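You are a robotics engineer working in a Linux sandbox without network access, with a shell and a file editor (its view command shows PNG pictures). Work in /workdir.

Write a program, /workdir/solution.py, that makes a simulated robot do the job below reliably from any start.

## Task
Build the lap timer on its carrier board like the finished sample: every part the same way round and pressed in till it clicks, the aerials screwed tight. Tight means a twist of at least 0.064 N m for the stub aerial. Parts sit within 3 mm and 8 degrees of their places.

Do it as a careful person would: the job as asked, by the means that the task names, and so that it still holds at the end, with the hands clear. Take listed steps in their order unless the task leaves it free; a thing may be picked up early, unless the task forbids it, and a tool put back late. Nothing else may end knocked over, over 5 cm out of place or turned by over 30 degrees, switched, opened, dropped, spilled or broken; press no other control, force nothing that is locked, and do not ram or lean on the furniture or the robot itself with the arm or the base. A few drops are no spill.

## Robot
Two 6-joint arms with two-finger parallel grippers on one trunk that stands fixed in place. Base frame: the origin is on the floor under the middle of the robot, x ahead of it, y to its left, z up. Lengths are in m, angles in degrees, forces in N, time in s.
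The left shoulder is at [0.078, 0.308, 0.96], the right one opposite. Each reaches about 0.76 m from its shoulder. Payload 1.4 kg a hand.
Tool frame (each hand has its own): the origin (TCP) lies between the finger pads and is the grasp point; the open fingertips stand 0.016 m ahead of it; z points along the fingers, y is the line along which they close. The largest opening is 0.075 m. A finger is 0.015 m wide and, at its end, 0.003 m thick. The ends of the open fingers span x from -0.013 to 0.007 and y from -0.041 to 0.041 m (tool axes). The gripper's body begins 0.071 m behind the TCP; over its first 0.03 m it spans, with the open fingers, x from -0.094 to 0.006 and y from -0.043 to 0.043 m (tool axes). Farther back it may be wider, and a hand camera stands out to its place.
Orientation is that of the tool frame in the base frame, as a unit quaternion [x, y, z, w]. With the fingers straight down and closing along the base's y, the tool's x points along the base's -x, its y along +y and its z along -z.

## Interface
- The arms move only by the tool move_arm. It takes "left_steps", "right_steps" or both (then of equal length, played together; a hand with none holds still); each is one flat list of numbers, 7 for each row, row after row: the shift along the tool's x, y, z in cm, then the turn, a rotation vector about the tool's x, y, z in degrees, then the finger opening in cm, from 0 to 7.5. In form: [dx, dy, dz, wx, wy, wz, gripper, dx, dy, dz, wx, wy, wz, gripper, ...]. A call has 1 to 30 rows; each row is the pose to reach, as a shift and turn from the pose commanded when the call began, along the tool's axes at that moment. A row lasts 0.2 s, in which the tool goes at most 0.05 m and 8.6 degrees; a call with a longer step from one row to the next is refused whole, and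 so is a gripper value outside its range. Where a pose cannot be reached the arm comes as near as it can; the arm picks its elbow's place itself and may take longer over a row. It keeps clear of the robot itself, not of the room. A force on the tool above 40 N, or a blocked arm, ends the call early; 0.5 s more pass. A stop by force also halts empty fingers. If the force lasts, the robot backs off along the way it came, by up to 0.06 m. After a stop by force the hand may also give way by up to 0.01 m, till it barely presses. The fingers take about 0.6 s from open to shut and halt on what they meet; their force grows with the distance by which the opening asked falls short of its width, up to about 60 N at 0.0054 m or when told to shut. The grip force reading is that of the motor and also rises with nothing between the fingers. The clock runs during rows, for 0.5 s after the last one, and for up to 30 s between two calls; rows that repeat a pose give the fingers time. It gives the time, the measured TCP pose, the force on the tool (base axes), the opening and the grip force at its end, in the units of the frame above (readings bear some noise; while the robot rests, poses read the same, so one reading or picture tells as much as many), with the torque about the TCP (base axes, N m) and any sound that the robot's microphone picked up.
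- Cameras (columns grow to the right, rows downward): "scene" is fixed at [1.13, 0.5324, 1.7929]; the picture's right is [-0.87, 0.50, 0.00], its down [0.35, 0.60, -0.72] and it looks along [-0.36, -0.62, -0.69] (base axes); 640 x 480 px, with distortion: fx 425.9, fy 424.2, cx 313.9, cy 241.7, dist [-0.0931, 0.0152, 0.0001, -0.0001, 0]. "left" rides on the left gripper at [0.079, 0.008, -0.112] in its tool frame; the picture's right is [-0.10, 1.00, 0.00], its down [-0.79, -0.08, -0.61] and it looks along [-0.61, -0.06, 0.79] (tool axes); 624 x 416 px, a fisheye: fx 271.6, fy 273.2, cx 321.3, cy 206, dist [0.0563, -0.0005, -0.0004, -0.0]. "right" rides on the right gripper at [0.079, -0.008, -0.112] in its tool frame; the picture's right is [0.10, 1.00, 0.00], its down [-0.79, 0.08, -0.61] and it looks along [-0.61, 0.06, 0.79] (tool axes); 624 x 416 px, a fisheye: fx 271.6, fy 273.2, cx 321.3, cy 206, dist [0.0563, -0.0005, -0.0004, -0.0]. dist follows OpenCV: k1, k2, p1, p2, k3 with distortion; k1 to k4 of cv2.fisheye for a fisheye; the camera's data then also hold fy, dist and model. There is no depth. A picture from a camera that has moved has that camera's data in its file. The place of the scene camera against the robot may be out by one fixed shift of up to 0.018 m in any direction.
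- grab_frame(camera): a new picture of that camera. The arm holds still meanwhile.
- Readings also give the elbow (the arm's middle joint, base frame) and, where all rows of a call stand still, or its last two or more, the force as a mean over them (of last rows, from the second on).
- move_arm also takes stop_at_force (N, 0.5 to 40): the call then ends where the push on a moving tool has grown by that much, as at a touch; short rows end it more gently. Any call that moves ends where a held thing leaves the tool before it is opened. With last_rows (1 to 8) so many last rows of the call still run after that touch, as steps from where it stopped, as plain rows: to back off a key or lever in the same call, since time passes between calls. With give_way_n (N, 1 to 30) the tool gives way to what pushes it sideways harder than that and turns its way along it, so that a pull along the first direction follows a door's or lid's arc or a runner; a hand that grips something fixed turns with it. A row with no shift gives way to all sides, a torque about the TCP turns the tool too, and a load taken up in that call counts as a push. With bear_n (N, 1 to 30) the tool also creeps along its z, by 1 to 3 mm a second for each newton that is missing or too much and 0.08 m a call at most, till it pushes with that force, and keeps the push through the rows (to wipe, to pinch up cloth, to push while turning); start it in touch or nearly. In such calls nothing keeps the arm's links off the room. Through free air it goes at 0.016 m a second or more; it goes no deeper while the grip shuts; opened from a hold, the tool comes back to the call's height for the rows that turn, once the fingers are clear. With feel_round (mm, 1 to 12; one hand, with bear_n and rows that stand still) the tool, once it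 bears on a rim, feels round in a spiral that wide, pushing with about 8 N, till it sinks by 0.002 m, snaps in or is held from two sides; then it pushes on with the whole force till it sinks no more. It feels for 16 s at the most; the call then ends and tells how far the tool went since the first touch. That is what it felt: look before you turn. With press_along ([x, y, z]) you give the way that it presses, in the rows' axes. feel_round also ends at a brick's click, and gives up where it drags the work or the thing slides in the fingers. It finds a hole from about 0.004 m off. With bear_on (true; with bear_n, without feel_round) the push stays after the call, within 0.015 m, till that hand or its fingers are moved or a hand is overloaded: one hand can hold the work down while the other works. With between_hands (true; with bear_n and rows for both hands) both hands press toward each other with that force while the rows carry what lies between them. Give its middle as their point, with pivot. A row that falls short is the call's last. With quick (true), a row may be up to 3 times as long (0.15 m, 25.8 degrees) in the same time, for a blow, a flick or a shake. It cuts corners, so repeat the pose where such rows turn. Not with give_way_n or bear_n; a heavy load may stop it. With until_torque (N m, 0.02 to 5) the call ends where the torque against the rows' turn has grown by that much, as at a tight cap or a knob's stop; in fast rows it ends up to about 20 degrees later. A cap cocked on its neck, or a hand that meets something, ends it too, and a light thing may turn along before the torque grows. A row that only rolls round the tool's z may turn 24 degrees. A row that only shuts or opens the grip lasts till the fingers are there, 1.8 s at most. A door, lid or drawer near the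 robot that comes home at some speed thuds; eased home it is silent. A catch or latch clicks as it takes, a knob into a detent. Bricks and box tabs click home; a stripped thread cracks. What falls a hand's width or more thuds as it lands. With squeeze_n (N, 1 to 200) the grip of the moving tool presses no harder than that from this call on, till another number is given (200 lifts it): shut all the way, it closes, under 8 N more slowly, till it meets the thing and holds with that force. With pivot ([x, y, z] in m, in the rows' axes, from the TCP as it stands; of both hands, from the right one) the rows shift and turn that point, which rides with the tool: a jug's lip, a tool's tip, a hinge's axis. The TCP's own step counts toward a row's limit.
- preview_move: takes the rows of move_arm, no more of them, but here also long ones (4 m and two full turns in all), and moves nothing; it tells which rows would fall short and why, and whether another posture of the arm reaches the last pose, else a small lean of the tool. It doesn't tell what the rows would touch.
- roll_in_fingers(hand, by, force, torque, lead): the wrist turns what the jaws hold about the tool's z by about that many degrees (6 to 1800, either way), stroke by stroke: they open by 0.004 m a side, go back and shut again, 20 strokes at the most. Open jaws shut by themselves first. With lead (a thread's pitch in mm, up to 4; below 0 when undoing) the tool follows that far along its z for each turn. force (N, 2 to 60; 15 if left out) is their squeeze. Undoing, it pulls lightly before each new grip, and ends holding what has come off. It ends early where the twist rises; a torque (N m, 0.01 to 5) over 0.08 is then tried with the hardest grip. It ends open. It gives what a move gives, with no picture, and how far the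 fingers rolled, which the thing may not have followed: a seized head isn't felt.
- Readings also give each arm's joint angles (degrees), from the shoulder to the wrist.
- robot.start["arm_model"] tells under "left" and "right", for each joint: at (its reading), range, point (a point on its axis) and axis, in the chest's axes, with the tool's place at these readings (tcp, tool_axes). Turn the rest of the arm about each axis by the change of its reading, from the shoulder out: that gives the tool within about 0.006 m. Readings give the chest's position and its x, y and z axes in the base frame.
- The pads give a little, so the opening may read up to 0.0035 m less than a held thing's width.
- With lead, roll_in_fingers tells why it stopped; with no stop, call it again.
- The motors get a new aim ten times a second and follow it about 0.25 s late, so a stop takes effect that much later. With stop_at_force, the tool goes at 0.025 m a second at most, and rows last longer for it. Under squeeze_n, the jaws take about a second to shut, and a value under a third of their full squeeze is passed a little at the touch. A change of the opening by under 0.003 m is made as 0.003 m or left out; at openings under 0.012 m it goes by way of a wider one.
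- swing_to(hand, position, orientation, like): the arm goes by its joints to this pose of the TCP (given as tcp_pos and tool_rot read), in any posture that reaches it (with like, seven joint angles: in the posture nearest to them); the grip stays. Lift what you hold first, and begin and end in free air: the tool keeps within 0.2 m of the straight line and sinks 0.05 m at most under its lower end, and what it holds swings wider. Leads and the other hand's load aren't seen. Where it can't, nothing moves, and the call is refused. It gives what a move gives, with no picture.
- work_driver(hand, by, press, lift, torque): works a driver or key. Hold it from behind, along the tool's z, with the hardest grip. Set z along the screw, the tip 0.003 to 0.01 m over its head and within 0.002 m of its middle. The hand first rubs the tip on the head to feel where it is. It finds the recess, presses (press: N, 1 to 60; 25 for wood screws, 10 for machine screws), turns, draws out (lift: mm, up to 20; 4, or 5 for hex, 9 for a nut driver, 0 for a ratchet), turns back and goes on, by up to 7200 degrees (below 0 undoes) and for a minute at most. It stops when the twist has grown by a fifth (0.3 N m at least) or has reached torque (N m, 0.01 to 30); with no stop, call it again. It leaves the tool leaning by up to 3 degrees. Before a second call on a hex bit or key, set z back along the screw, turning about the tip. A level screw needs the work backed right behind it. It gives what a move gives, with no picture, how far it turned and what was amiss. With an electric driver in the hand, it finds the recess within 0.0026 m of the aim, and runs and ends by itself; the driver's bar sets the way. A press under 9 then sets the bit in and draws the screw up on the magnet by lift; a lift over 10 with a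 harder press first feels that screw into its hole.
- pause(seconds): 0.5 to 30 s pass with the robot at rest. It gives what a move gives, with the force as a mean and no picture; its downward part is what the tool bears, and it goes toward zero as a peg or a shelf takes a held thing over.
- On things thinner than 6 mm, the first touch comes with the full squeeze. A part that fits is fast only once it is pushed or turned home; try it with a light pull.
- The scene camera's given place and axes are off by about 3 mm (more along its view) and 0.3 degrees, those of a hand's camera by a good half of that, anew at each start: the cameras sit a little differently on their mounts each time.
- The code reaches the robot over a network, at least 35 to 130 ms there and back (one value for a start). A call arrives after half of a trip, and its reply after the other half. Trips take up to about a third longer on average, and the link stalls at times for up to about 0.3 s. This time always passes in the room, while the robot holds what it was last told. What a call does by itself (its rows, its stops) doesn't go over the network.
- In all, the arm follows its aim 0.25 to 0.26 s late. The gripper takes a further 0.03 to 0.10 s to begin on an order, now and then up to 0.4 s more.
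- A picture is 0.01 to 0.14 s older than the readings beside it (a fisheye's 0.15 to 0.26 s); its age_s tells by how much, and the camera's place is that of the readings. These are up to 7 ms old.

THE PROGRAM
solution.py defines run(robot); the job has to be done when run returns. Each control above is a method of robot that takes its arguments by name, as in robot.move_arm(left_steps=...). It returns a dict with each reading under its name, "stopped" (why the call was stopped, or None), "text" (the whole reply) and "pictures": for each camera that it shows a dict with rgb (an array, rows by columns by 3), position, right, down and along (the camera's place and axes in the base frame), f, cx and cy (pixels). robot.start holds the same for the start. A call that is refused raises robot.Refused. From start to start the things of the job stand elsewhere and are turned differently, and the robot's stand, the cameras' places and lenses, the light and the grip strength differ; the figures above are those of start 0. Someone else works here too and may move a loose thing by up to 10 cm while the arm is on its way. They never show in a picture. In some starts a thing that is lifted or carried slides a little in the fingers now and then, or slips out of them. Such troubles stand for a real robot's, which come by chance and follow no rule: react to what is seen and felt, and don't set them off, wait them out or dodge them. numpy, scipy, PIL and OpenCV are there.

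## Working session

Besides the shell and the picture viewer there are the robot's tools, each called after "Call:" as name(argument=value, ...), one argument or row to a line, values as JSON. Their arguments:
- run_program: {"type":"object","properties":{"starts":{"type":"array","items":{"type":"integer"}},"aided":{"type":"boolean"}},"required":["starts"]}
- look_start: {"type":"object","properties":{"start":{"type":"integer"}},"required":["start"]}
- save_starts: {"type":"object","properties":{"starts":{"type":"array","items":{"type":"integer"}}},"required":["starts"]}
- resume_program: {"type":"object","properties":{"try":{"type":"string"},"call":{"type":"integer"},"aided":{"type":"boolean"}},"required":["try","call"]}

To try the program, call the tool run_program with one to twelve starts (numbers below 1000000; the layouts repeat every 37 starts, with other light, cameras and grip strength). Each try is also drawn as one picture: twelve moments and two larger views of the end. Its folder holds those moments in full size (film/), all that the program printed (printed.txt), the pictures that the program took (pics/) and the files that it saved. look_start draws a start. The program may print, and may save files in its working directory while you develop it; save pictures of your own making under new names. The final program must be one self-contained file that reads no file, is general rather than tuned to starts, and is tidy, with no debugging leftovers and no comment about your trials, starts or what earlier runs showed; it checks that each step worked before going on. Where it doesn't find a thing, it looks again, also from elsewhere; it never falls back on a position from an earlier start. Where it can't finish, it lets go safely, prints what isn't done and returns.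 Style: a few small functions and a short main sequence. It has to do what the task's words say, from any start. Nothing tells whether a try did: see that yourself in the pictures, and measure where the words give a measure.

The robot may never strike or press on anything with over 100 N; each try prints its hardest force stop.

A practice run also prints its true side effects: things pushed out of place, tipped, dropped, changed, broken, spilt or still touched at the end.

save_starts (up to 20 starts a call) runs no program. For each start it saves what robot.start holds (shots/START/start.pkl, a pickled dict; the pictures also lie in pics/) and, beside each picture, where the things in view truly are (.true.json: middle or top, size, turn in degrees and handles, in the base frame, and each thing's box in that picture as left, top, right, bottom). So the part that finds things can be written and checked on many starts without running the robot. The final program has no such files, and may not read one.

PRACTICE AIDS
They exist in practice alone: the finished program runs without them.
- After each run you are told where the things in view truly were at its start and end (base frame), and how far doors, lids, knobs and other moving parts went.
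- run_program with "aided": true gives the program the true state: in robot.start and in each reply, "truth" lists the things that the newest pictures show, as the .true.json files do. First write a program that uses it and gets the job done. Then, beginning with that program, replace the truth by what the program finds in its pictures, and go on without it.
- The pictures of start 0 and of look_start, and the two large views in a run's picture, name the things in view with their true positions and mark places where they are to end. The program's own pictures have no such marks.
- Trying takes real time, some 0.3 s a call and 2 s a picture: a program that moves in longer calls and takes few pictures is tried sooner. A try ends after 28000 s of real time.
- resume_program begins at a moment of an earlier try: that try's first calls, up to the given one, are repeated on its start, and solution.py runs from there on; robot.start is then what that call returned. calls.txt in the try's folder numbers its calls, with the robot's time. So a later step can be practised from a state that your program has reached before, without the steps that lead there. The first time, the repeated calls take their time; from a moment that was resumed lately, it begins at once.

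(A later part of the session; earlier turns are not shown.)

```bash
cd /workdir && export OMP_NUM_THREADS=1 OPENBLAS_NUM_THREADS=1; for s in 643 645 651 653 662 631 632 637 639 642 649 654; do tail -1 runs/033_start$s/trace.txt; done; cat sm.py | head -40; cat seg.sh; python sm.py 033 | cut -c1-220 | head -150
```

```text
[1547 3593 9016/1450] END 394 MB
[1462 3574 8368/1194] END 394 MB
[1540 3537 8487/1183] END 344 MB
[1432 3225 8071/1026] END 342 MB
[1013 2174 6234/419] END 336 MB
[1272 2717 6883/623] END 337 MB
[1053 2318 6157/485] END 340 MB
[1191 2849 7685/961] END 341 MB
[1407 2935 7384/661] END 346 MB
[1121 2375 6639/530] END 348 MB
[1334 3608 8666/1474] END 360 MB
[1562 3513 9765/1167] END 394 MB
"""sm.py RUN [start]: one line per seat"""
import sys,re,glob
for f in sorted(glob.glob(f'runs/{int(sys.argv[1]):03d}_start{sys.argv[2] if len(sys.argv)>2 else "*"}/trace.txt'),key=lambda f:int(f.split('start')[1].split('/')[0])):
    print('==',f.split('/')[1],end='');out=[];t0=None
    for l in open(f):
        m=re.match(r'\[(\d+) (\d+) (\d+)/(\d+)\] +(.*)',l)
        if not m: continue
        n,t,w,c,r=m.groups()
        if r.startswith('INSTALL'): out.append([f'{n}@{t} '+r[8:].split('[')[0].split()[-1 if 'module' not in r and 'cap' not in r else 0][:5]])
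        elif r.startswith('END'): out.append([f'END {n} calls {t}s wall {w} cpu {c}'])
        elif not out: continue
        elif r.startswith('take '): out[-1].append('T'+re.search(r' p(-?\d+)',r).group(1))
        elif r.startswith('goal stage'): out[-1].append('>st')
        elif r.startswith('goal SEAT'): out[-1].append('>'+(re.search(r"p(-?\d+)",r).group(1) if 'None' not in r else 'None'))
        elif r.startswith('HOOKED'): out[-1].append('h')
        elif r.startswith('PUSH'): w=r.split();out[-1].append(('!' if w[1]=='21' else '!!') if w[2]=='True' else '' if w[1]=='21' else 'x')
        elif r.startswith('SCREWED'): out[-1].append('S' if 'True' in r[:14] else 'S?')
        elif r.startswith('FREE False'): out[-1].append('(held)')
        elif r.startswith('TROUBLE'): out[-1].append(f'[{n} '+re.sub(r'^TROUBLE (the )?(stub aerial|video receiver|power module|\w+) ','',r).strip()[:22]+']')
        elif r.startswith(('SEARCH','BLOCKER','CARRIER','REFUSED','DRAG')): out[-1].append(r[:4])
        elif r.startswith('<'):
            if 'left the' in r or 'thud' in r or 'limit' in r or 'reach' in r or 'crack' in r: out[-1].append(f'<{n} '+' '.join(k for k in('left the','thud','limit','reach','crack') if k in r)+'>')
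    print('\n  '+'\n  '.join(' '.join(x for x in o if x) for o in out if len(o)>1 or 'END' in o[0]))
#!/bin/bash
# seg.sh start from to [exclude] [width]
awk -v a=$2 -v b=$3 '{n=substr($1,2)+0; if($1 ~ /^\[[0-9]+$/ && n>=a && n<=b) print}' runs/${RUN:-030}_start$1/trace.txt | grep -vE "locate|${4:-zzzz}" | sed -E 's/^\[([0-9]+) [0-9]+ [0-9\/]+\] +/\1 /; s/ +/ /g; s/\[ /[/g; s/; the commanded pose is now the measured one//; s/hand out of reach, approached as far as the arm can/OOR/; s/\(1 is at the shoulder\)//; s/array//; s/ (the readings are from after the stop)//; s/the force on the tool passed its limit/LIMIT/' | cut -c1-${5:-200}
== 033_start631
  42@91 fuse T15 >st T-35 >55 h !
  87@209 buzze T14 >15 h x !!
  122@296 aeria T-0 >st T55 >-35 h h h >st >st [204 cannot go in as it is ] T10 >10 h S
  309@692 aeria T20 >st T-30 >60 h S
  433@961 aeria T-6 >st T50 >-40 h S
  557@1220 aeria T0 >st T-25 >65 h S
  688@1484 recei T-0 >0 h !
  714@1546 recei T0 >st T10 >10 h !
  756@1652 recei T-0 >st T10 >10 h !
  798@1747 recei T15 >st T20 >20 h !
  840@1841 power T-6 >st T5 >5 h x h x h !!
  913@1996 displ T-0 >0 h !
  938@2045 proce T-31 >st <950 reach> <953 reach> <958 reach> <961 reach> <964 reach> <967 reach> <970 reach> <976 reach> <979 reach> REFU <982 reach> REFU <986 reach> <989 reach> <992 reach> [995 is not where it was] SE
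  1070@2298 cell T5 <1077 limit> (held) [1084 does not come up] T36 >35 h !
  1104@2371 cell T-17 >-14 h !
  1124@2409 green T-0 >0 h !
  1150@2461 red T0 >0 h !
  1176@2508 knob T25 >25 h !
  1202@2557 proce SEAR T-0 >0 h !
  1246@2668 logge T-0 >0 h !
  END 1272 calls 2717s wall 6883 cpu 623
== 033_start632
  42@98 fuse T-30 >st T-10 >-10 h !
  88@225 buzze T35 >35 h !
  115@281 aeria T-40 >50 h S
  227@519 aeria T-5 >st T-40 >50 h S
  349@789 aeria T-7 >st T-40 >50 h h S
  490@1077 aeria T0 >st T-40 >50 h S
  613@1342 recei T4 >st T20 >20 h !
  657@1447 recei T-0 >st T20 >20 h !
  699@1551 recei T30 >30 h !
  725@1623 recei T-0 >st T10 >10 h x h !
  783@1758 power T0 >st T15 >15 h !
  827@1859 displ T-0 >st T11 >10 h h !
  884@1983 proce T35 >35 h !
  910@2035 logge T35 >35 h !
  935@2083 cell T-1 >0 h !
  956@2132 cell T-0 >0 h !
  977@2175 green T5 >5 h !
  1002@2220 red T-0 >0 h !
  1027@2265 knob T5 >5 h !
  END 1053 calls 2318s wall 6157 cpu 485
== 033_start637
  42@100 fuse T-35 >55 h !
  69@189 buzze T34 >35 h !!
  95@272 aeria T5 >st T-40 >50 h S
  249@576 aeria T5 >st T-40 >50 h S
  420@914 aeria T-5 >st T-35 >55 h S
  561@1195 aeria T45 [571 did not get down to th] DRAG [581 lay badly and was drag] T15 >st T-40 >50 h S
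  721@1581 recei T30 >30 h !
  747@1648 recei T0 >st T35 >35 CARR h h !
  803@1812 recei T11 >25 h !
  829@1876 recei T-26 >st T30 >30 h !
  872@1967 power T-1 >st T15 >15 h !
  916@2055 displ SEAR [952 is not where it was] T30 >st T21 >20 h !
  994@2380 proce [998 is not where it was] T14 >st T25 >25 h !
  1040@2506 logge T20 >20 h !
  1066@2560 cell BLOC [1073 is not where it was] T4 >5 h !
  1093@2657 cell T15 >15 h !
  1113@2697 green T26 >30 h !
  1138@2744 red T30 >30 h !
  1163@2788 knob T20 >20 h !
  END 1191 calls 2849s wall 7685 cpu 961
== 033_start639
  42@97 fuse T9 >st T-40 >50 h !
  86@230 buzze T40 >40 h !
  112@307 aeria T20 >st T-30 >60 h S
  282@628 aeria T-25 >65 h h h h >st [354 did not go onto its st] T-30 >60 h S
  537@1119 aeria T-5 >st T-35 >55 h h S
  721@1461 aeria T30 >st T-30 >60 h h S
  909@1829 recei T44 >45 h x h !
  952@1927 recei T49 >50 h !
  977@1983 recei T45 >45 h !
  1002@2032 recei T46 >45 h !
  1028@2098 power T25 >25 h !
  1054@2149 displ T29 >30 h !
  1079@2196 proce T35 >35 h !
  1104@2250 logge T35 >35 h !!
  1130@2301 cell T29 >29 h !
  1151@2349 cell T10 [1160 did not get down to th] [1164 is not where it was] T5 (held) [1177 does not come up] [1181 is not where it was] T10 >10 h !
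  1201@2452 green SEAR [1238 loose green key cap wa]
  1238@2554 red BLOC DRAG [1249 knob does not lie as i] T35 [1258 did not get down to th] [1262 key cap is not where i] T40 >40 h !
  1287@2666 knob T-10 >-10 h !
  1314@2724 green SEAR [1329 key cap is not where i] SEAR [1368 loose green key cap wa]
  1368@2850 green SEAR [1406 loose green key cap wa]
  END 1407 calls 2935s wall 7384 cpu 661
== 033_start642
  42@98 fuse T-0 >st T-40 >50 h !
  85@221 buzze T25 >25 h !
  110@271 aeria T-4 >st T-40 >50 h S
  252@560 aeria T0 >st T-40 >50 h S
  394@849 aeria T-0 >st T-40 >50 h S
  522@1101 aeria SEAR T30 >st T-40 >50 h h S
  674@1463 recei T20 >20 h !
  700@1519 recei T25 >25 h !
  725@1571 recei T20 >20 h !
  750@1618 recei T35 >35 h x h x h h !
  818@1770 power T1 >st T5 >5 h !
  860@1858 displ T15 >15 h x h !
  900@1942 proce T-0 >st T10 >10 h !
  942@2022 logge T-0 >st T10 >10 h !
  984@2099 cell T-17 >-14 h !
  1006@2150 cell T1 >st T5 CARR >5 h !
  1043@2223 green T0 >0 h !
  1069@2273 red T25 >25 h !
  1095@2325 knob T30 >30 h !
  END 1121 calls 2375s wall 6639 cpu 530
== 033_start643
  42@97 fuse T14 >st T-35 >55 h !
  87@229 buzze T55 >55 h x h h x h x (held) x [180 cannot be reached wher] [182 cannot be reached wher] CARR CARR [186 is not where it was] DRAG [195 did not get down to th] CARR [197 cannot be reached wher] [199 cannot 
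  224@894 aeria CARR T-29 [235 did not get down to th] CARR T-30 [244 did not get down to th] T15 >st T-25 >65 h S
  493@1394 aeria T-30 [503 did not get down to th] CARR DRAG [513 lay badly and was drag] T40 >st T-30 >60 h (held) h h h (held) >st [601 did not go onto its st] T-30 >60 h S
  832@2058 aeria BLOC [837 cannot be reached wher] BLOC DRAG [854 did not get down to th] BLOC [862 is not where it was] BLOC DRAG [876 lay badly and was drag] T45 >st T-30 CARR >60 h (held) h S
  1104@2686 aeria BLOC T15 >st T29 >st CARR T-30 >60 h h S
  1351@3117 recei BLOC T51 [1367 did not get down to th] T20 >st T50 >50 h x h <1426 limit> x (held) CARR x <1451 thud> [1455 is not where it was] <1457 thud> T-0 >st T55 >55 h h x h h >st [1546 has shifted in the fin]
  END 1547 calls 3593s wall 9016 cpu 1450
== 033_start645
  42@98 fuse DRAG [54 lay badly and was drag] DRAG [64 lay badly and was drag] [68 is not where it was] SEAR [111 loose fuse was found]
  111@536 buzze T20 >st T45 >45 h x h x h x h x >st [217 did not go into its so] T45 >45 h x !!
  257@904 aeria T-30 >60 h h h S
  436@1247 aeria T-34 >50 h S
  572@1523 aeria T60 >st T-30 >60 h h h h S
  812@1956 aeria T45 >st T-30 >st T40 >st T50 >st T50 >50 h h S
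  1052@2434 recei T40 >40 h !
  1077@2491 recei T36 >35 h !
  1102@2544 recei T15 >st T45 >45 h !
  1147@2649 recei T45 >st T30 >30 h !
  1192@2751 power T54 [1203 does not hold the powe] T1 >st T-33 >st T40 >40 h h x x DRAG [1300 lay badly and was drag] DRAG [1311 lay badly and was drag] T51 [1320 did not get down to th] T40 [1330 does not hold the powe
  1377@3394 displ T-1 >st T36 >35 h !!
  1421@3485 proce T41 >40 h h !!
  END 1462 calls 3574s wall 8368 cpu 1194
== 033_start649
  42@102 fuse T5 >st T-40 >50 h !
  86@238 buzze T40 >40 h x !!
  126@340 aeria T-40 >50 h S
  279@626 aeria T-29 >60 h h h h (held) (held) >st [355 did not go onto its st] T-39 >50 h S
  538@1152 aeria DRAG [548 lay badly and was drag] [553 is not where it was] T29 [563 did not get down to th] DRAG [573 lay badly and was drag] T19 >st T-30 >60 h h S
  758@1644 aeria DRAG [769 lay badly and was drag] [773 is not where it was] DRAG [781 does not lie as it did] [785 is not where it was] DRAG [795 lay badly and was drag] [799 is not where it was] SEAR T11 [829 does not 
  899@2505 recei T45 >45 h !
  924@2564 recei T50 >50 h !
  949@2621 recei T35 >35 h !
  974@2674 recei T24 >st T40 >40 h !
  1017@2776 power T-1 >st T25 >25 h !
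  1060@2862 displ T30 >30 h !
  1085@2910 proce BLOC [1092 knob is not where it w] BLOC [1100 knob is not where it w] BLOC [1107 knob is not where it w] T35 >35 h !
  1132@3191 logge T9 >st T35 >35 h !
  1174@3270 cell T-5 >-5 h !
  1195@3316 cell T15 >st T10 >10 h !
  1233@3389 green T40 >40 h !!
```

```bash
cd /workdir && sed -i 's/^    print(.\\n  .+/    print("\\n  "+/' sm.py; for s in 649 651 653 654 662; do python sm.py 033 $s | cut -c1-700; done; python sm.py 033 643 | cut -c1-700 | sed -n 3p;  python sm.py 033 645 | cut -c1-700 | grep power
```

```text
== 033_start649
  42@102 fuse T5 >st T-40 >50 h !
  86@238 buzze T40 >40 h x !!
  126@340 aeria T-40 >50 h S
  279@626 aeria T-29 >60 h h h h (held) (held) >st [355 did not go onto its st] T-39 >50 h S
  538@1152 aeria DRAG [548 lay badly and was drag] [553 is not where it was] T29 [563 did not get down to th] DRAG [573 lay badly and was drag] T19 >st T-30 >60 h h S
  758@1644 aeria DRAG [769 lay badly and was drag] [773 is not where it was] DRAG [781 does not lie as it did] [785 is not where it was] DRAG [795 lay badly and was drag] [799 is not where it was] SEAR T11 [829 does not hold the stub] [833 is not where it was] SEAR T-5 [850 does not hold the stub] [854 is not where it was] SEAR [899 loose stub aerial was ]
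  899@2505 recei T45 >45 h !
  924@2564 recei T50 >50 h !
  949@2621 recei T35 >35 h !
  974@2674 recei T24 >st T40 >40 h !
  1017@2776 power T-1 >st T25 >25 h !
  1060@2862 displ T30 >30 h !
  1085@2910 proce BLOC [1092 knob is not where it w] BLOC [1100 knob is not where it w] BLOC [1107 knob is not where it w] T35 >35 h !
  1132@3191 logge T9 >st T35 >35 h !
  1174@3270 cell T-5 >-5 h !
  1195@3316 cell T15 >st T10 >10 h !
  1233@3389 green T40 >40 h !!
  1260@3445 red T34 >35 h x h x h h x (held)
  END 1334 calls 3608s wall 8666 cpu 1474
== 033_start651
  42@97 fuse T-0 >st T-35 >55 h !
  86@225 buzze T40 >40 h x !!
  126@322 aeria T-30 >60 h S
  262@588 aeria T0 >st T-40 >50 h S
  402@881 aeria T-10 >st T-40 >50 h CARR S
  555@1166 aeria T35 >st T-40 >50 h <601 limit> <605 limit> [610 arm was stopped on its] T33 [620 does not hold the stub] [624 is not where it was] T29 [635 does not hold the stub] T24 (held) [647 does not come up] T30 [658 does not hold the stub] DRAG [669 lay badly and was drag] T35 (held) [682 does not come up] T30 [692 does not hold the stub] DRAG [702 lay badly and was drag] DRAG [711 did not get down to th] T29 (held) [723 does not come up]
  723@1718 recei T40 >40 CARR h !
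  749@1779 recei T-0 >st T20 >20 h !
  792@1888 recei T30 >30 h !
  818@1950 recei T30 >st T20 >20 h !
  861@2035 power T15 >15 h !!
  888@2094 displ T26 >25 h !
  913@2140 proce T-1 >st T10 >10 h !
  956@2230 logge T0 >st T10 >10 h !
  1000@2321 cell T5 >5 h !
  1020@2359 cell T15 >st T0 >0 h !
  1057@2436 green DRAG [1067 key cap lay badly and ] T-25 >st T-30 >60 >st [1107 key cap has shifted in] T-5 >-5 h x h >st >st [1158 arm was stopped on its] T15 >15 CARR >st [1180 key cap cannot go in a] T25 >25 h !
  1205@2752 red T-0 >0 h x h x x x x x x x CARR x x x x CARR x x x
  1385@3154 knob T20 >20 h !!
  1421@3227 aeria T24 (held) [1434 does not come up] DRAG [1445 lay badly and was drag] [1449 is not where it was] CARR T25 [1458 did not get down to th] T32 [1468 does not hold the stub] [1472 is not where it was] DRAG [1482 lay badly and was drag] T19 (held) [1494 does not come up] T30 [1504 does not hold the stub] T40 (held) [1516 does not come up] T40 (held) [1528 does not come up] DRAG [1539 lay badly and was drag]
  END 1540 calls 3537s wall 8487 cpu 1183
== 033_start653
  42@99 fuse SEAR [79 loose fuse was found]
  79@379 buzze T45 >45 h x !!
  118@472 aeria T-0 >st T-35 >55 h h S
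  303@825 aeria T30 >st T-30 >60 h S
  474@1152 aeria T0 >st T-35 >55 h S
  646@1466 aeria T29 >st T20 >st T-40 >50 h CARR S
  837@1859 recei T-0 >st T45 >45 h !
  880@1974 recei T10 >st T50 >50 h h !
  936@2122 recei T-0 >st T40 >40 h !
  979@2216 recei T10 >st T40 >40 h x h !
  1039@2348 power T30 >30 h !
  1065@2398 displ T-0 >st T30 >30 h !!
  1108@2487 proce T0 >st T35 >35 h !
  1150@2564 logge T35 >35 h !
  1175@2612 cell T-10 >-10 h !
  1196@2658 cell [1200 is not where it was] [1202 cannot be reached wher] [1204 cannot be reached wher] [1206 cannot be reached wher] [1208 cannot be reached wher] [1210 cannot be reached wher] [1212 cannot be reached wher] [1214 cannot be reached wher] [1216 cannot be reached wher] [1218 cannot be reached wher] [1220 cannot be reached wher] [1222 cannot be reached wher] [1224 cannot be reached wher] [1226 cannot be reached wher]
  1226@2760 green T30 >30 h !
  1253@2820 red T25 >25 h !
  1279@2871 knob T35 >35 h !
  1304@2915 fuse SEAR T45 >st T-35 >55 h !
  1375@3089 cell [1377 cannot be reached wher] [1379 cannot be reached wher] [1381 cannot be reached wher] [1383 cannot be reached wher] [1385 cannot be reached wher] [1387 cannot be reached wher] [1389 cannot be reached wher] [1391 cannot be reached wher] [1393 cannot be reached wher] [1395 cannot be reached wher] [1397 cannot be reached wher] [1399 cannot be reached wher] [1401 cannot be reached wher] [1403 cannot be reached wher]
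  1403@3154 cell [1405 cannot be reached wher] [1407 cannot be reached wher] [1409 cannot be reached wher] [1411 cannot be reached wher] [1413 cannot be reached wher] [1415 cannot be reached wher] [1417 cannot be reached wher] [1419 cannot be reached wher] [1421 cannot be reached wher] [1423 cannot be reached wher] [1425 cannot be reached wher] [1427 cannot be reached wher] [1429 cannot be reached wher] [1431 cannot be reached wher]
  END 1432 calls 3225s wall 8071 cpu 1026
== 033_start654
  42@98 fuse T15 >st T-40 >50 h !
  86@230 buzze T40 >40 h !!
  113@296 aeria T-24 >65 h S
  267@593 aeria T15 >st T-40 >50 h S
  438@924 aeria T25 >st T-30 >60 h S
  609@1230 aeria DRAG [620 lay badly and was drag] T15 >st T-40 >50 h S
  790@1598 recei T45 >45 <816 limit> h CARR h x h x x DRAG [880 lay badly and was drag] [883 cannot be reached wher] BLOC [887 cannot be reached wher] BLOC [891 cannot be reached wher] BLOC [895 cannot be reached wher] BLOC DRAG [908 lay badly and was drag] T40 >40 h h h h >st [979 did not go into its so] T50 >50 h h !
  1017@2248 recei T46 >45 h h x h x x BLOC DRAG [1103 lay badly and was drag] BLOC DRAG [1117 lay badly and was drag] T11 >st T40 >40 h h h h >st [1205 did not go into its so] T51 >50 h h h h >st [1276 did not go into its so] T51 >50 h h h h >st [1347 did not go into its so] T40 >40 h h h h >st [1419 did not go into its so] T50 >50 h h h h >st [1490 did not go into its so] T40 >40 h h h h >st [1561 did not go into its so]
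  END 1562 calls 3513s wall 9765 cpu 1167
== 033_start662
  42@93 fuse T-20 >st T-35 >55 h !
  87@220 buzze T14 >15 h x !!
  122@308 aeria T-0 >st T-30 >60 h S
  252@581 aeria T30 >st T-30 >60 h S
  381@857 aeria T15 >st T-25 >65 h S
  504@1110 aeria T-25 >65 h S
  610@1334 recei T10 >10 >st [633 cannot go in as it is ] T30 >30 h !
  658@1439 recei T20 >20 h !
  683@1488 recei T20 >20 h !
  708@1535 recei T20 >20 h !
  735@1597 power T5 >5 h !
  761@1645 displ T5 >5 h x h x h !
  816@1762 proce T5 >5 h !!
  843@1827 logge T10 >10 h !
  868@1878 cell T-0 >0 h !
  888@1916 cell T-15 >st T-0 >0 h !
  925@1989 green T0 >5 h x !!
  961@2069 red T5 >5 h !
  987@2124 knob T5 >5 h !
  END 1013 calls 2174s wall 6234 cpu 419
  87@229 buzze T55 >55 h x h h x h x (held) x [180 cannot be reached wher] [182 cannot be reached wher] CARR CARR [186 is not where it was] DRAG [195 did not get down to th] CARR [197 cannot be reached wher] [199 cannot be reached wher] CARR CARR [203 is not where it was] [205 cannot be reached wher] [207 cannot be reached wher] <208 limit> [210 arm was stopped on its] CARR [214 is not where it was] SEAR CARR [224 cannot be reached wher]
  1192@2751 power T54 [1203 does not hold the powe] T1 >st T-33 >st T40 >40 h h x x DRAG [1300 lay badly and was drag] DRAG [1311 lay badly and was drag] T51 [1320 did not get down to th] T40 [1330 does not hold the powe] T43 [1340 did not get down to th] BLOC [1346 knob is not where it w] DRAG [1356 did not get down to th] T54 [1367 did not get down to th] DRAG [1377 lay badly and was drag]
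```

```bash
cd /workdir && cat src/d_detect.py
```

```text
# ---------------------------------------------------------------- finding loose parts

PITCH = 1.5  # mm between the samples of a patch
MAP_START, MAP_SIZE = np.array([-340, -800]), (600, 1400)


@dataclass(eq=False)
class Part:
    kind: Kind
    pose: np.ndarray
    quality: float = 1.0  # of a loose part: how well it was seen; of a fitted one: whether it proved fast
    turned: float = 0.0   # how far it has been screwed on
    laid: bool = False    # whether the robot has just laid it down so

    @property
    def middle(self):
        return put(self.pose, [0, 0, self.kind.size[2] / 2])

    @property
    def solids(self):
        return moved(self.pose, self.kind.solids)


def height_map(solids, ground=None):
    """The height of the solids over each square millimetre."""
    heights = np.full(MAP_SIZE, -200, F32) if ground is None else ground.copy()
    for solid in solids:
        low = np.clip(np.floor(solid.corners.min(0)[:2]) - MAP_START, 0, MAP_SIZE).astype(int)
        high = np.clip(np.ceil(solid.corners.max(0)[:2]) + 1 - MAP_START, 0, MAP_SIZE).astype(int)
        x, y = np.ogrid[low[0]:high[0], low[1]:high[1]]
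        top, bottom = np.inf, -np.inf
        for (a, b, c), offset in zip(solid.normals, solid.offsets):
            level = (offset - a * (x + MAP_START[0]) - b * (y + MAP_START[1])) / (c if abs(c) > 1e-6 else 1e-6)
            top, bottom = (top, np.maximum(bottom, level)) if c < -1e-6 else (np.minimum(top, level), bottom)
        cells = heights[low[0]:high[0], low[1]:high[1]]
        np.maximum(cells, np.where(top >= bottom, top, -200), out=cells)
    return heights


def height_at(heights, points):
    rows, columns = (np.clip(points[..., i] - (MAP_START[i] - .5), 0, MAP_SIZE[i] - 1).astype(int) for i in (0, 1))
    return heights[rows, columns]


def placed_as_seen(views, solids):
    """The mat or the tray where it truly lies. The top of each is less yellow than the bench."""
    low, high = solids[0].corners.min(0), solids[0].corners.max(0)
    middle, half, reach = np.r_[(low + high)[:2] / 2, high[2]], (high - low) / 2, 70
    x, y = (np.arange(-int(side) - 16 - reach, int(side) + 17 + reach) for side in half[:2])
    grid, edges = np.stack(np.broadcast_arrays(x[:, None], y, 0), -1), 0
    for view in views:
        yellow, clear = (cv2.remap(image.astype(F32), view.pixel(grid + middle).astype(F32), None, cv2.INTER_LINEAR)
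                         for image in (tones(blur(view.rgb.astype(F32), 1))[..., 2], view.clear))
        edges = edges + np.dstack(np.gradient(yellow)).clip(-.02, .02) * clear[..., None]
    fits = []
    for yaw in range(-10, 11):
        outside = (abs(put(turn('z', -yaw), grid[reach:-reach, reach:-reach])) - half)[..., :2].max(2).clip(-2, 2)
        _, score, _, place = cv2.minMaxLoc(cv2.matchTemplate(edges, np.dstack(np.gradient(F32(outside))), cv2.TM_CCORR))
        fits.append((score, place[1] - reach, place[0] - reach, yaw))
    _, x, y, yaw = max(fits)
    return moved(at(x, y) @ at(*middle) @ turn('z', yaw) @ at(*-middle), solids)


@cache
def rests(kind):
    """The ways in which a part can lie on a level top, the usual ones first."""
    sides = [turn('y', 90) @ turn('z', spin) for spin in ((0,) if kind.round else (0, 90, 180, 270)[:4 // kind.symmetry])]
    ways = [np.eye(4), turn('y', 180), *sides]
    if kind in (CELL, AERIAL):
        ways = [sides[0], ways[0]]
    ways = [way @ at(z=-kind.size[2] / 2) for way in ways]
    return [at(z=-put(way, corners(kind.solids))[:, 2].min()) @ way for way in ways]


def nearest_rest(kind, pose):
    axes = np.s_[2:3] if kind.round else np.s_[0:3]
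    return min(rests(kind), key=lambda rest: norm(rest[2, axes] - pose[2, axes]))


def odds(kind, poses):
    """How likely it is that a part lies in this way."""
    return np.where((abs(poses[..., 2, 2] - rests(kind)[0][2, 2]) < .45) | (kind is FUSE), 1, .75)


def support(ground, part):
    """The level on which a part lies, and by how much its highest prop is higher.

    On an edge it lies on the higher level if that bears nearly half of it.
    """
    points = part.kind.bulk @ part.pose[:3, :3].T + part.middle
    under = np.sort(height_at(ground, points[points[:, 2] < points[:, 2].min() + 3.5]).clip(-32))
    level = under[len(under) * 3 // 5:].mean()
    return level, under[-1] - level


def end_for_end(view, part):
    """The turn that mends a cap's or knob's pose if its hole shows where its top should be, or the other way round."""
    size, sight = part.kind.size, origin(view.camera) - part.middle
    top_shows = part.pose[:3, 2] @ sight / norm(sight)
    if part.kind in (KNOB, START_CAP, STOP_CAP) and abs(top_shows) > .4:
        end, ring = UP * size[2] * (top_shows > 0), turn('z', np.arange(0, 360, 45))[:, :3, 0]
        spots = [view.pixel(put(part.pose, end + ring * radius)).T[::-1] for radius in (1, size[0] / 3)]
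        inner, outer = (map_coordinates(view.rgb.max(2) + F32(8), spot, order=1) for spot in spots)
        if (inner.min() < .55 * np.median(outer)) if top_shows > 0 else (inner.min() > .8 * np.median(outer)):
            return at(z=size[2]) @ turn('x', 180)
    return np.eye(4)


def unlike(seen, colour, darker, brighter):
    """Under 1 where a tone could be this colour in some light."""
    strength = norm(colour[1:]) + 1e-6
    along = seen[..., 1:] @ colour[1:] / strength - strength
    across = seen[..., 1:] @ (colour[:0:-1] * [1, -1]) / strength
    light = seen[..., 0] - colour[0]
    off = np.maximum(np.maximum(-light - darker, light - brighter), 0)
    return (along / (.25 + .45 * strength)) ** 2 + (across / (.25 + .15 * strength)) ** 2 + (off / .45) ** 2


def outlines(kind, turns, plane, steps):
    """A part in each orientation as seen square to a plane: twice the colour's number, plus one if it faces up."""
    to_part = (np.swapaxes(turns[:, :3, :3], 1, 2) @ plane[:3, :3]).astype(F32)
    grid = np.stack(np.broadcast_arrays(steps, steps[:, None], 1), -1).astype(F32)
    shape = (len(turns), len(steps), len(steps))
    depth, face, colours = np.full(shape, np.inf, F32), np.full(shape, -1, np.int8), {}
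    for solid in moved(at(z=-kind.size[2] / 2), kind.solids):
        outline = solid.corners @ to_part[..., :2]
        inside = (steps >= outline.min(1)[..., None]) & (steps <= outline.max(1)[..., None])
        which, row, column = np.nonzero(inside[:, 1, :, None] & inside[:, 0, None])
        normals = (solid.normals @ to_part + 1e-6).astype(F32).T
        slope = normals[2][:, which]
        cuts = (solid.offsets.astype(F32)[:, None] - normals[0][:, which] * grid[row, column, 0]
                - normals[1][:, which] * grid[row, column, 1]) / slope
        entries = np.where(slope < 0, cuts, -np.inf)
        entry = entries.max(0)
        hit = (entry < np.where(slope < 0, np.inf, cuts).min(0)) & (entry < depth[which, row, column])
        numbers = [2 * colours.setdefault(tuple(colour), len(colours)) for colour in solid.colours]
        looks, place = numbers + (turns[:, 2, :3] @ solid.normals.T > .5), (which[hit], row[hit], column[hit])
        depth[place], face[place] = entry[hit], looks[which[hit], entries[:, hit].argmax(0)]
    return face, list(colours)


class Scan:
    """A picture parted into bench and things, in which parts are sought one after the other."""

    def __init__(self, bench, view):
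        self.bench, self.view = bench, view
        tops = ([TABLE], bench.mat, bench.tray, [LEDGE])
        bodies = [(solids, inv(view.camera)) for solids in (*tops, moved(bench.carrier, bench.board()), FIXTURES)]
        drawing = Drawing(view.lens, bodies, np.s_[0:view.lens.size[1], 0:view.lens.size[0]])
        body = drawing.body[drawing.face[:, :, 0]]
        self.points = put(view.camera, np.moveaxis(drawing.rays[..., 0], 0, -1) / (drawing.nearness[..., :1] + 1e-6))
        self.known = view.clear & (grow(np.uint8((body < 0) | (body > 3 + (view.information is not None))), 1) == 0)
        image = blur(view.rgb.astype(F32), .6)
        areas = [(self.known & (body == i), colour) for i, colour in enumerate((WOOD, PINK, PLANK, SLATE))]
        areas = [(area, colour, np.median(image[area], 0)) for area, colour in areas if area.sum() > 300]
        gain = np.average([usual / colour for _, colour, usual in areas] + [np.ones(3)], 0,
                          [area.sum() * (colour != SLATE) for area, colour, _ in areas] + [1])
        self.tones = tones(image / gain)
        unlike_board = (((self.tones - tones(mean4(drawing.colours[drawing.face]))) / [1, .4, .4]) ** 2).sum(2)
        unlike_board = cv2.morphologyEx(F32(1.8 * unlike_board - .15).clip(0, 1), cv2.MORPH_OPEN, np.ones((5, 5)))
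        self.taken, self.on_carrier = np.zeros(body.shape, F32), grow(np.uint8(body == 4), 2) > 0
        self.thing = self.known * np.where(self.on_carrier, unlike_board, F32(1))
        for area, _, usual in areas:
            near = grow(np.uint8(area), 4) > 0
            self.thing[near] = np.minimum(self.thing, self.unlike_top(area, tones(usual / gain)))[near]
        bare = (1 - self.thing) * self.known * (body == 0)
        self.glare = blur(bare * F32(image[..., 2] / gain[2] - WOOD[2]).clip(0), 15) / (blur(bare, 15) + .01)

    def unlike_top(self, area, usual):
        """How much each pixel differs from this top as it looks nearby, in glare or in shade."""
        shaded = unlike(self.tones, usual, .5, .2) * 4
        plain = area * (shaded < .6)
        for _ in range(5):
            weight = (plain * area).astype(F32)
            local = (blur(self.tones * weight[..., None], 5) + usual * 1e-3) / (blur(weight, 5) + 1e-3)[..., None]
            differs = (((self.tones - local) / [.28, .16, .2]) ** 2).sum(2)
            plain = (differs < .3) | (shaded < .3)
        return np.minimum(np.minimum(differs, shaded), 1)

    def patch(self, point):
        """Samples the picture on a plane through the point that faces the camera."""
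        self.plane = facing(self.view.camera, point)
        steps = np.arange(-36, 37) * PITCH
        grid = put(self.plane, np.stack(np.broadcast_arrays(steps, steps[:, None], 0), -1))
        pixels = self.view.pixel(grid).astype(F32)
        seen, thing, known, taken, glare = (cv2.remap(image.astype(F32), pixels, None, cv2.INTER_LINEAR)
                                            for image in (self.tones, self.thing, self.known, self.taken, self.glare))
        self.sample, self.gains = (seen, thing, known, taken, glare[36, 36]), {}

    def gain(self, colour, upward):
        """What each sample of the patch says for a face of this colour. Where the bench glares, so may a part's top."""
        if (colour, upward) not in self.gains:
            seen, thing, known, taken, glare = self.sample
            shades = np.add.outer([0, glare / 2, glare], colour) if upward else [np.multiply(colour, SIDE_LIGHT)]
            darker = .5 if colour == YELLOW else .2
            misfit = np.min([unlike(seen, tones(shade), darker, .2) for shade in shades], 0).clip(0, 1)
            self.gains[colour, upward] = (thing - .8 * misfit) * known * (1 - taken) - .3 * taken - .05 * (1 - known)
        return self.gains[colour, upward]

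    def match(self, kind, turns, reach):
        """For each of a part's orientations its best score in the patch, its shift there and its area."""
        half = int(norm(kind.size) / 2 / PITCH)
        reach = min(reach, 36 - half)
        steps = np.arange(-half, half + 1) * PITCH
        face, looks = outlines(kind, turns, self.plane, steps)
        scores, edge = 0, 36 - half - reach
        for index in np.unique(face)[1:]:
            gain = self.gain(looks[index // 2], index % 2)[edge:73 - edge, edge:73 - edge].astype(F32)
            used = (face == index).any(0)
            shifted = np.lib.stride_tricks.sliding_window_view(gain, (2 * reach + 1,) * 2)[used]
            scores = scores + (face[:, used] == index).astype(F32) @ shifted.reshape(len(shifted), -1)
        shifts = (np.stack(np.divmod(scores.argmax(1), 2 * reach + 1)[::-1], 1) - reach) * PITCH
        return scores.max(1), shifts, (face >= 0).sum((1, 2))

    def rest_on_ground(self, kind, attitude, point):
        """The part as it lies on the ground, on the line of sight through a point."""
        eye, rise = origin(self.view.camera), nearest_rest(kind, attitude)[2] @ [0, 0, kind.size[2] / 2, 1]
        level = height_at(self.bench.ground, point + kind.bulk).max(initial=-32)
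        for _ in range(3):
            point = eye + (point - eye) * (level + rise - eye[2]) / (point[2] - eye[2])
            part = Part(kind, at(*point) @ attitude @ at(z=-kind.size[2] / 2))
            level = support(self.bench.ground, part)[0]
        return part

    def guesses(self, kind):
        """The likeliest few, distinct ways in which a part may lie in the patch: (score, kind, orientation, point)."""
        yaws = turn('z', np.arange(0, 360, 20))
        ways = [frame(way[:3, :3], (0, 0, 0)) for way in rests(kind)]
        turns = [(yaws[:len(yaws) // kind.symmetry + 1] if abs(way[2, 2]) > .5 else yaws) @ way for way in ways]
        turns = np.concatenate(turns)
        scores, shifts, _ = self.match(kind, turns, 12 if max(kind.size) > 30 else 8)
        scores = scores * odds(kind, turns)
        for _ in range(min(4, len(turns) // 6)):
            best = scores.argmax()
            yield scores[best], kind, turns[best], put(self.plane, [*shifts[best], 0])
            scores[norm(gap(turns[best], turns), axis=1) < 50] = 0

    def polish(self, kind, attitude, point):
        """Turns a guess to its best score, and tilts it where it may lie tilted. Gives the score and the part."""
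        part = self.rest_on_ground(kind, attitude, point)
        self.patch(part.middle)
        axes, up = 'z' if self.bench.lies_level(part) else 'zxy', attitude[2, :3]
        for size in (16, 10, 10, 6, 3):
            turns = np.array([attitude] + [turn(axis, size * way) @ attitude for axis in axes for way in (1, -1)])
            scores, shifts, areas = self.match(kind, turns, 3)
            tilts = np.degrees(np.arccos(np.clip(turns[:, 2, :3] @ up, -1, 1)))
            scores = scores - areas * (.015 * (tilts > 1) + .0012 * tilts)
            best = scores.argmax()
            attitude = turns[best]
        part = self.rest_on_ground(kind, attitude, put(self.plane, [*shifts[best], 0]))
        part.quality = scores[best] / areas[best]
        return scores[best], part

    def best_part(self, point, kinds):
        """The part that best explains the picture round a point. One that was seen there before gets a hearing too."""
        self.patch(point)
        guesses = sorted((guess for kind in kinds for guess in self.guesses(kind)), key=lambda guess: -guess[0])
        earlier = [part for part in self.bench.loose
                   if part.kind in kinds and norm(part.middle - point) < max(part.kind.size) * .6]
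        guesses = [(np.inf, part.kind, frame(part.pose[:3, :3], (0, 0, 0)), part.middle) for part in earlier] + guesses[:12]
        best, best_merit = None, 5
        for (rough, *guess), old in zip_longest(guesses, earlier):
            if rough > max(.7 * best_merit, 12):
                score, part = self.polish(*guess)
                score = score * (1.25 if old and old.laid else odds(part.kind, part.pose))
                if score > best_merit and part.quality > .2:
                    match = self.bench.refine(self.view, part, 8 if old else 3)
                    merit = score * max(match, 0) ** 2
                    part.quality = part.quality * match + max(match - .75, 0) + .1 * bool(old and match > .7)
                    if merit > best_merit and match > .55:
                        best, best_merit = part, merit
        return best

    def parts(self, kinds, centre, radius):
        """All parts of these kinds that lie within the radius."""
        x, y = self.points[..., 0], self.points[..., 1]
        open_ground = (np.hypot(x - centre[0], y - centre[1]) < radius) & (x < 130) & (y > -640) & (y < 380)
        on_carrier = (abs(centre - origin(self.bench.carrier))[:2] < [85, 125]).all()
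        open_ground &= on_carrier | ~self.on_carrier
        sigma = 4.5 * self.view.lens.focal[0] / norm(centre - origin(self.view.camera))
        earlier = np.zeros_like(self.thing)
        for part in self.bench.loose:
            cv2.circle(earlier, self.view.pixel(part.middle).round().astype(int), 2, .45, -1)
        found = []
        for _ in range(30):
            heat = np.maximum(blur(self.thing * (1 - self.taken), sigma), earlier * (1 - self.taken)) * open_ground
            peak = np.unravel_index(heat.argmax(), heat.shape)
            if heat[peak] < .4:
                break
            sight = self.points[peak] - origin(self.view.camera)
            part = self.best_part(self.points[peak] + sight * 7 / sight[2], kinds)
            if part and part.quality > (.3 if part.middle[2] > BENCH else .5):  # the gap by the bench's end deceives
                outline = cv2.convexHull(self.view.pixel(corners(part.solids)).round().astype(np.int32))
                cv2.fillConvexPoly(self.taken, outline, 1)
                part.pose = part.pose @ end_for_end(self.view, part)
                found.append(part)
                if self.taken[peak]:
                    continue
            open_ground &= norm(self.points - self.points[peak], axis=-1) > 9
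        return found
```

```bash
cd /workdir && export RUN=033; ./seg.sh 654 800 880 | head -70; echo; ./seg.sh 651 585 650
```

```text
800 FREE True 10.9
802 taken w22.9 slip [0.5 -0. 0.5 -0.1 -0.3 0.1]
802 goal SEAT ('p45 y-0 l0', 'slack 17')
804 lower 12 0 [-0.4 -0.7 -34.9] lag [0. 0. 0. 0. 0. 0.]
808 lower 12 0 [2.2 -1.1 -32. ] lag [0. 0. 0. 0. 0. 0.]
810 lower 8 1 [-1.2 -1. -38.4] lag [0. 0. 0. 0. 0. 0.]
815 lower 8 1 [-2.5 -0.6 -38.2] lag [0. 0. 0. 0. 0. 0.]
816 <move_arm> {'stopped': 'stopped in row 9 (right hand): LIMIT at 40 N (the readings are from after the stop)'}
818 HOOKED [1. -1.] [0. 0.] [-4.2 0.1 13.7 2.6 8. -0.5] lean 9 elbow 30
819 AT [-3.2 -0.6 14.6 2.7 5.9 -0.6] raw [-2.9 -0.6 14.6 2.7 3.6 -0.6] slip [1.6 0.5 1.5 0. 5.6 -0.1] m0.78 
819 SITS False [3.2 14.6 6.5]
821 FREE True 11.9
823 lower 12 0 [1.5 -0.4 0.6] lag [-1.6 -0. 0.2 -3.6 -2.8 -2. ]
824 AT [-0.1 -4.4 10.1 3.7 -9.4 -0.4] raw [0.5 -4.4 10.1 3.6 -11.4 -0.5] slip [0.9 0.4 1.2 -0.1 7.6 -0.1] m0.82 
825 lower 8 1 [-0.5 0.1 -0.6] lag [-1.6 -0. 0.2 -3.6 -2.8 -2. ]
827 CARRIER [-6.5 2.6 0. 0. 0. 2.1]
827 ON [-3.8 -4.5 8.2 3.7 -7.1 -0.1] raw [-1.5 -4.4 7.7 3.7 -6.5 -0.1] slip [2. 0.6 4.1 -0.1 7. -0. ] m0.78 want z8.9
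830 lower 8 1 [-1. 1.9 -0.3] lag [-1.6 -0. 0.2 -3.6 -2.8 -2. ]
831 HOOKED [-1. -1.] [-1.8 -0.1] [0.8 -3.4 5.7 -0.2 -0.6 -0.8] lean 9 elbow 48
832 PUSH 21 False [2.7 -2.9 7. -0.1 -0.7 -0.6]
833 <move_arm> {'stopped': 'stopped in row 23 (right hand): the arm was blocked'}
835 PUSH 28 False [5.6 -2.6 7. 0.8 -1.5 -0.1]
836 AT [0. 1. 6. 0.8 -1. 2. ] raw [0.4 1. 5.9 0.9 -0.7 2.1] slip [2.7 1. 3.7 0. 6.7 0. ] m0.73 
836 SITS False [1. 6. 1.3]
838 FREE True 5.0
840 lower 12 0 [0.9 0. -0.8] lag [-0.2 4.7 -8.3 5.6 1. -0.1]
841 AT [-6.9 5.7 13.4 -3.5 -8.4 2. ] raw [-6.2 5.7 13.3 -3.4 -8.7 2. ] slip [1.8 1.2 3.1 0.1 7. -0.1] m0.76 
842 lower 8 1 [0.6 -0.2 1.2] lag [-0.2 4.7 -8.3 5.6 1. -0.1]
844 ON [-0.3 2.7 3.9 -3.8 -7.6 -0.1] raw [-0.1 2.7 3.8 -3.8 -7. -0.2] slip [1. 1.2 2.6 0.2 6.4 -0.1] m0.67 want z8.9
847 lower 8 1 [2.6 0. 4.5] lag [-0.2 4.7 -8.3 5.6 1. -0.1]
848 HOOKED [-1. 1.] [1.8 0.1] [0.6 -2.7 2.2 -0.4 0.6 -0.6] lean 9 elbow 42
849 PUSH 21 False [1.7 -2.2 5.2 -0.2 -0.5 -0.6]
850 <move_arm> {'stopped': 'stopped in row 21 (right hand): the arm was blocked'}
852 PUSH 28 False [1.6 -1.7 3.7 1.2 -2.8 -0.3]
853 AT [-0.1 -0.5 3.2 1.1 -3.4 -0.3] raw [-0.2 -0.5 3.2 1. -3.9 -0.2] slip [0.5 1. 2.6 0.2 6.9 -0. ] m0.66 
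853 SITS True [0.5 3.2 3.6]
856 FASTEN right p45 y2 l0 [-9.5 0. 16.7] 0 slack 19
858 lower 12 0 [-0.4 -0.3 -0.9] lag [-0.1 0.5 0.3 0.6 -0.7 -1.1]
860 lower 26 1 [1.2 -0.3 -0.3] lag [-0.1 0.5 0.3 0.6 -0.7 -1.1]
861 <move_arm> {'stopped': 'stopped in row 11 (right hand): the arm was blocked (hand on something outside)'}
863 PUSH 30 False [5.1 1.1 3.3 0.6 -1.5 0. ]
868 SITS False [3.5 4.6 3.1]
868 REVIEW False
870 scan v165 [27.8 -25. 12.1] ['video receiver [33.9 -22. 7.3] yaw 3 tilt 0 q0.40']
870 DRAG video receiver [33.9 -22. 7.3] yaw 3 tilt 0 q0.40 left p48 y-40 l-0 [-30.6 25.7 0. ]
873 lower 12 0 [1.2 0.7 1. ] lag [-1.1 0.7 -3.1 1.5 -0.3 0.6]
875 lower 26 0 [-1. 0.5 -2.8] lag [-1.2 2.9 -3.2 3.1 -0.5 1. ]
876 lower 26 0 [-0.7 0.8 -2.3] lag [-2. 5.1 -4.1 5.4 -2.3 1.4]
880 TROUBLE the video receiver lay badly and was dragged aside 

586 lower 12 0 [1. -0.1 0.6] lag [-0.9 0.3 -0.3 -2.9 -2.3 -2.2]
587 AT [-2.8 -0.7 11.1 0.1 -8.6 0.4] raw [-2. -0.7 11.1 0.2 -8.9 0.4] slip [0.5 -0.2 0.2 -0.1 0.3 -0. ] m0.90 
588 lower 8 1 [-0.7 -0.1 -0.5] lag [-0.9 0.3 -0.3 -2.9 -2.3 -2.2]
590 ON [1.4 -2.6 5.4 -0.2 -8.6 -0. ] raw [2. -2.6 5.4 -0.2 -8.8 -0. ] slip [0.5 -0.2 0.1 -0.1 0.5 -0. ] m0.90 want z5.1
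593 lower 8 1 [-0.1 1. -0.8] lag [-0.9 0.3 -0.3 -2.9 -2.3 -2.2]
594 HOOKED [2. -0.1] [0.8 -0. ] [-3.2 1.1 0.2 0.2 1. -0.1] lean 8 elbow 98
595 AT [0.6 0.1 2.6 0.1 -0. -0.5] raw [1.8 0. 2.4 -0. -0.5 -0.7] slip [0.2 -0.2 -0.2 -0.3 1. -0. ] m0.93 
595 SITS True [0.6 2.6 0.1]
597 STROKE 90 4 90 w12.0 stud [-9.5 -1.9 -4.4] hand 0 None
597 TWIST tz 0.08 F [-9.4 0.1 5.4] Tfull [0.04, 0.38, 0.08] arm [-15.2 -7.6]
600 FASTEN left p40 y45 l0 [-4.3 -4.3 34.3] 120 slack 11
601 <move_arm> {'stopped': 'stopped in row 1 (left hand): LIMIT at 40 N (the readings are from after the stop)'}
605 <move_arm> {'stopped': 'stopped in row 4 (left hand): LIMIT at 40 N (the readings are from after the stop)'}
610 REVIEW False
610 TROUBLE the left arm was stopped on its way 
612 scan v120 [49.4 78.4 35.5] ['stub aerial [91.1 86.7 -5.2] yaw -172 tilt 93 q0.80']
612 take stub aerial [91.1 86.7 -5.2] yaw -172 tilt 93 q0.80 left p33 y8 l-0 cost 15.6
614 lower 12 0 [-0.1 0.8 -1.3] lag [0.1 0.6 1.9 -2. 2.8 0.2]
616 lower 26 0 [-0.2 -0.6 -0.9] lag [0.5 1.2 2.8 -3.8 1.9 -1.1]
617 ABANDON w4.6 [81.2 87.7 5. ]
620 TROUBLE the hand does not hold the stub aerial squarely 
622 scan v122 [92.5 87.2 -4.9] []
624 scan v123 [92.5 87.2 -4.9] ['green key', 'stub aeri']
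624 TROUBLE the stub aerial is not where it was 
626 scan v124 [68.7 72.1 13.5] ['stub aerial [62.8 75.1 12.3] yaw -21 tilt 71 q0.37']
626 take stub aerial [62.8 75.1 12.3] yaw -21 tilt 71 q0.37 left p29 y-22 l-2 cost 18.4
628 lower 12 0 [0.5 2.1 1.8] lag [-2.6 -2.8 1.5 0.3 -2.5 -3.4]
630 lower 26 0 [-0.3 -1.5 -2.2] lag [-0.4 -1.5 4.3 -4.8 1. 1.2]
631 lower 26 0 [0.6 -0.1 0.6] lag [-0.7 2.5 -5.7 4.1 -0.3 -1.1]
632 ABANDON w5.3 [69.5 72.4 26.1]
635 TROUBLE the hand does not hold the stub aerial squarely 
637 scan v126 [64.8 74.7 14. ] ['stub aerial [50.3 80.8 31. ] yaw -23 tilt 56 q0.56']
637 take stub aerial [50.3 80.8 31. ] yaw -23 tilt 56 q0.56 left p24 y-19 l6 cost 15.4
639 lower 12 0 [0.6 1. 1.6] lag [-1.8 -2.4 1.1 -0.7 -2.3 -0.3]
641 lower 26 0 [-0.3 0.2 -1.6] lag [-2.2 1.1 -2.5 2.5 -3.2 -0.2]
644 FREE False 2.8
644 ABANDON w11.5 [41.5 83.4 46.4]
647 TROUBLE the stub aerial does not come up 
649 scan v128 [48.3 81.7 31.3] ['stub aerial [93.1 86.3 -5.2] yaw -176 tilt 100 q0.50', 'green key cap [0.8 120.1 -6. ] yaw 1 tilt 180 q0.63']
649 take stub aerial [93.1 86.3 -5.2] yaw -176 tilt 100 q0.50 left p30 y4 l-0 cost 21.1
```

```bash
cd /workdir && cat pv.py; sed -n 808,822p runs/033_start654/calls.txt | cut -c1-330
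```

```text
"""pv.py start:call ... : the hand camera pictures nearest after these calls"""
from dl import *
import sys,os
ims=[];D={}
for a in sys.argv[1:]:
    s,n=a.split(':');d=D.setdefault(s,None) or load(int(os.environ.get('RUN',30)),s);D[s]=d
    i=next(i for i,v in enumerate(d['views']) if v['n']>=int(n));v=view(d,i);im=v.rgb[:,:,::-1].copy()
    if not os.environ.get('FULL'): im=cv2.resize(im[0:280,112:532],None,fx=1,fy=1)
    cv2.putText(im,f"{s}:{d['views'][i]['n']} v{i} {d['views'][i]['arm']} {np.round(v.joints).astype(int)}",(2,12),0,.42,(255,255,0),1);ims.append(im)
c=3 if not os.environ.get('FULL') else 2
ims+=[0*ims[0]]*(-len(ims)%c);cv2.imwrite('v/m.png',np.vstack([np.hstack(ims[i:i+c]) for i in range(0,len(ims),c)]))
808 1636.7 s move_arm
809 1636.8 s grab_frame
810 1640.5 s move_arm
811 1642.2 s move_arm
812 1642.3 s grab_frame
813 1646.0 s move_arm
814 1646.9 s move_arm
815 1649.3 s move_arm
816 1651.5 s move_arm
817 1652.3 s swing_to
818 1653.1 s swing_to
819 1653.2 s grab_frame
820 1656.8 s move_arm
821 1658.0 s move_arm
822 1660.6 s move_arm
```

```bash
cd /workdir && export RUN=33 OMP_NUM_THREADS=1; python pv.py 654:802 654:809 654:812 654:819 654:824 654:836 654:853 654:868 654:870; grep -E "^\[(79[0-9]|80[0-9]|81[0-2]) " runs/033_start654/trace.txt | cut -c1-220
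```

```text
[790 1598 4488/365] INSTALL video receiver [ 30. -27.   0.]
[793 1611 4523/371]    locate v151 m0.83 moved [-0.6 -0.5 -0.7 -0.1  0.1  0.3] reg None
[793 1611 4524/371]    locate v151 m0.82 moved [-0.7 -0.3 -0.8 -0.1  0.1 -1.5] reg None
[793 1611 4524/372]    locate v151 m-0.04 moved [ 1.5  0.3 -0.2 -0.5 -2.   1.3] reg None
[793 1611 4525/372]    locate v151 m0.38 moved [-1.2 -0.7  0.1 -0.   0.  -3.2] reg None
[793 1611 4526/372]    locate v151 m0.34 moved [-1.6 -2.3 -0.2  0.  -0.1 -6.1] reg None
[793 1611 4527/372]  scan v151 [-160.9 -181.5    1.3] ['video receiver [-161.  -183.4    1.2] yaw 25 tilt 0 q0.77']
[793 1611 4528/373]  take video receiver [-161.  -183.4    1.2] yaw 25 tilt 0 q0.77 right p45 y25 l-0 cost 5.0
[795 1618 4536/373]    lower 12 0 [ 1.6 -0.5  0.7] lag [-2.2  0.5 -0.5 -3.3 -2.   0.1]
[796 1618 4538/373]    locate v152 m0.81 moved [-3.2 -2.1 -0.8  0.1 -0.1 -0.4] reg None
[797 1621 4541/373]    lower 26 0 [-0.4 -0.1  0.5] lag [-1.4 -1.8 -3.6  6.3 -0.3 -0.2]
[800 1624 4548/373]    FREE True 10.9
[802 1625 4552/373]    locate v153 m0.80 moved [ 0.4  0.2  0.2 -0.5  0.5  0. ] reg None
[802 1625 4552/373]   taken w22.9 slip [ 0.5 -0.   0.5 -0.1 -0.3  0.1]
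[802 1625 4552/373]   goal SEAT ('p45 y-0 l0', 'slack 17')
[804 1631 4566/373]    lower 12 0 [ -0.4  -0.7 -34.9] lag [0. 0. 0. 0. 0. 0.]
[808 1637 4587/373]    lower 12 0 [  2.2  -1.1 -32. ] lag [0. 0. 0. 0. 0. 0.]
[809 1637 4592/375]    locate v154 m0.84 moved [ 1.1 -0.5 -1.1  0.1 -3.9 -0.2] reg [ 3.2 -1.1  1.9 -0.2 -0.6 -1.9]
[810 1640 4607/375]    lower 8 1 [ -1.2  -1.  -38.4] lag [0. 0. 0. 0. 0. 0.]
[812 1642 4621/377]    locate v155 m0.86 moved [ 2.1  0.3 -0.4  0.2 -3.3 -0.5] reg [ 3.3 -1.3  2.8 -0.3 -0.8 -2. ]
```

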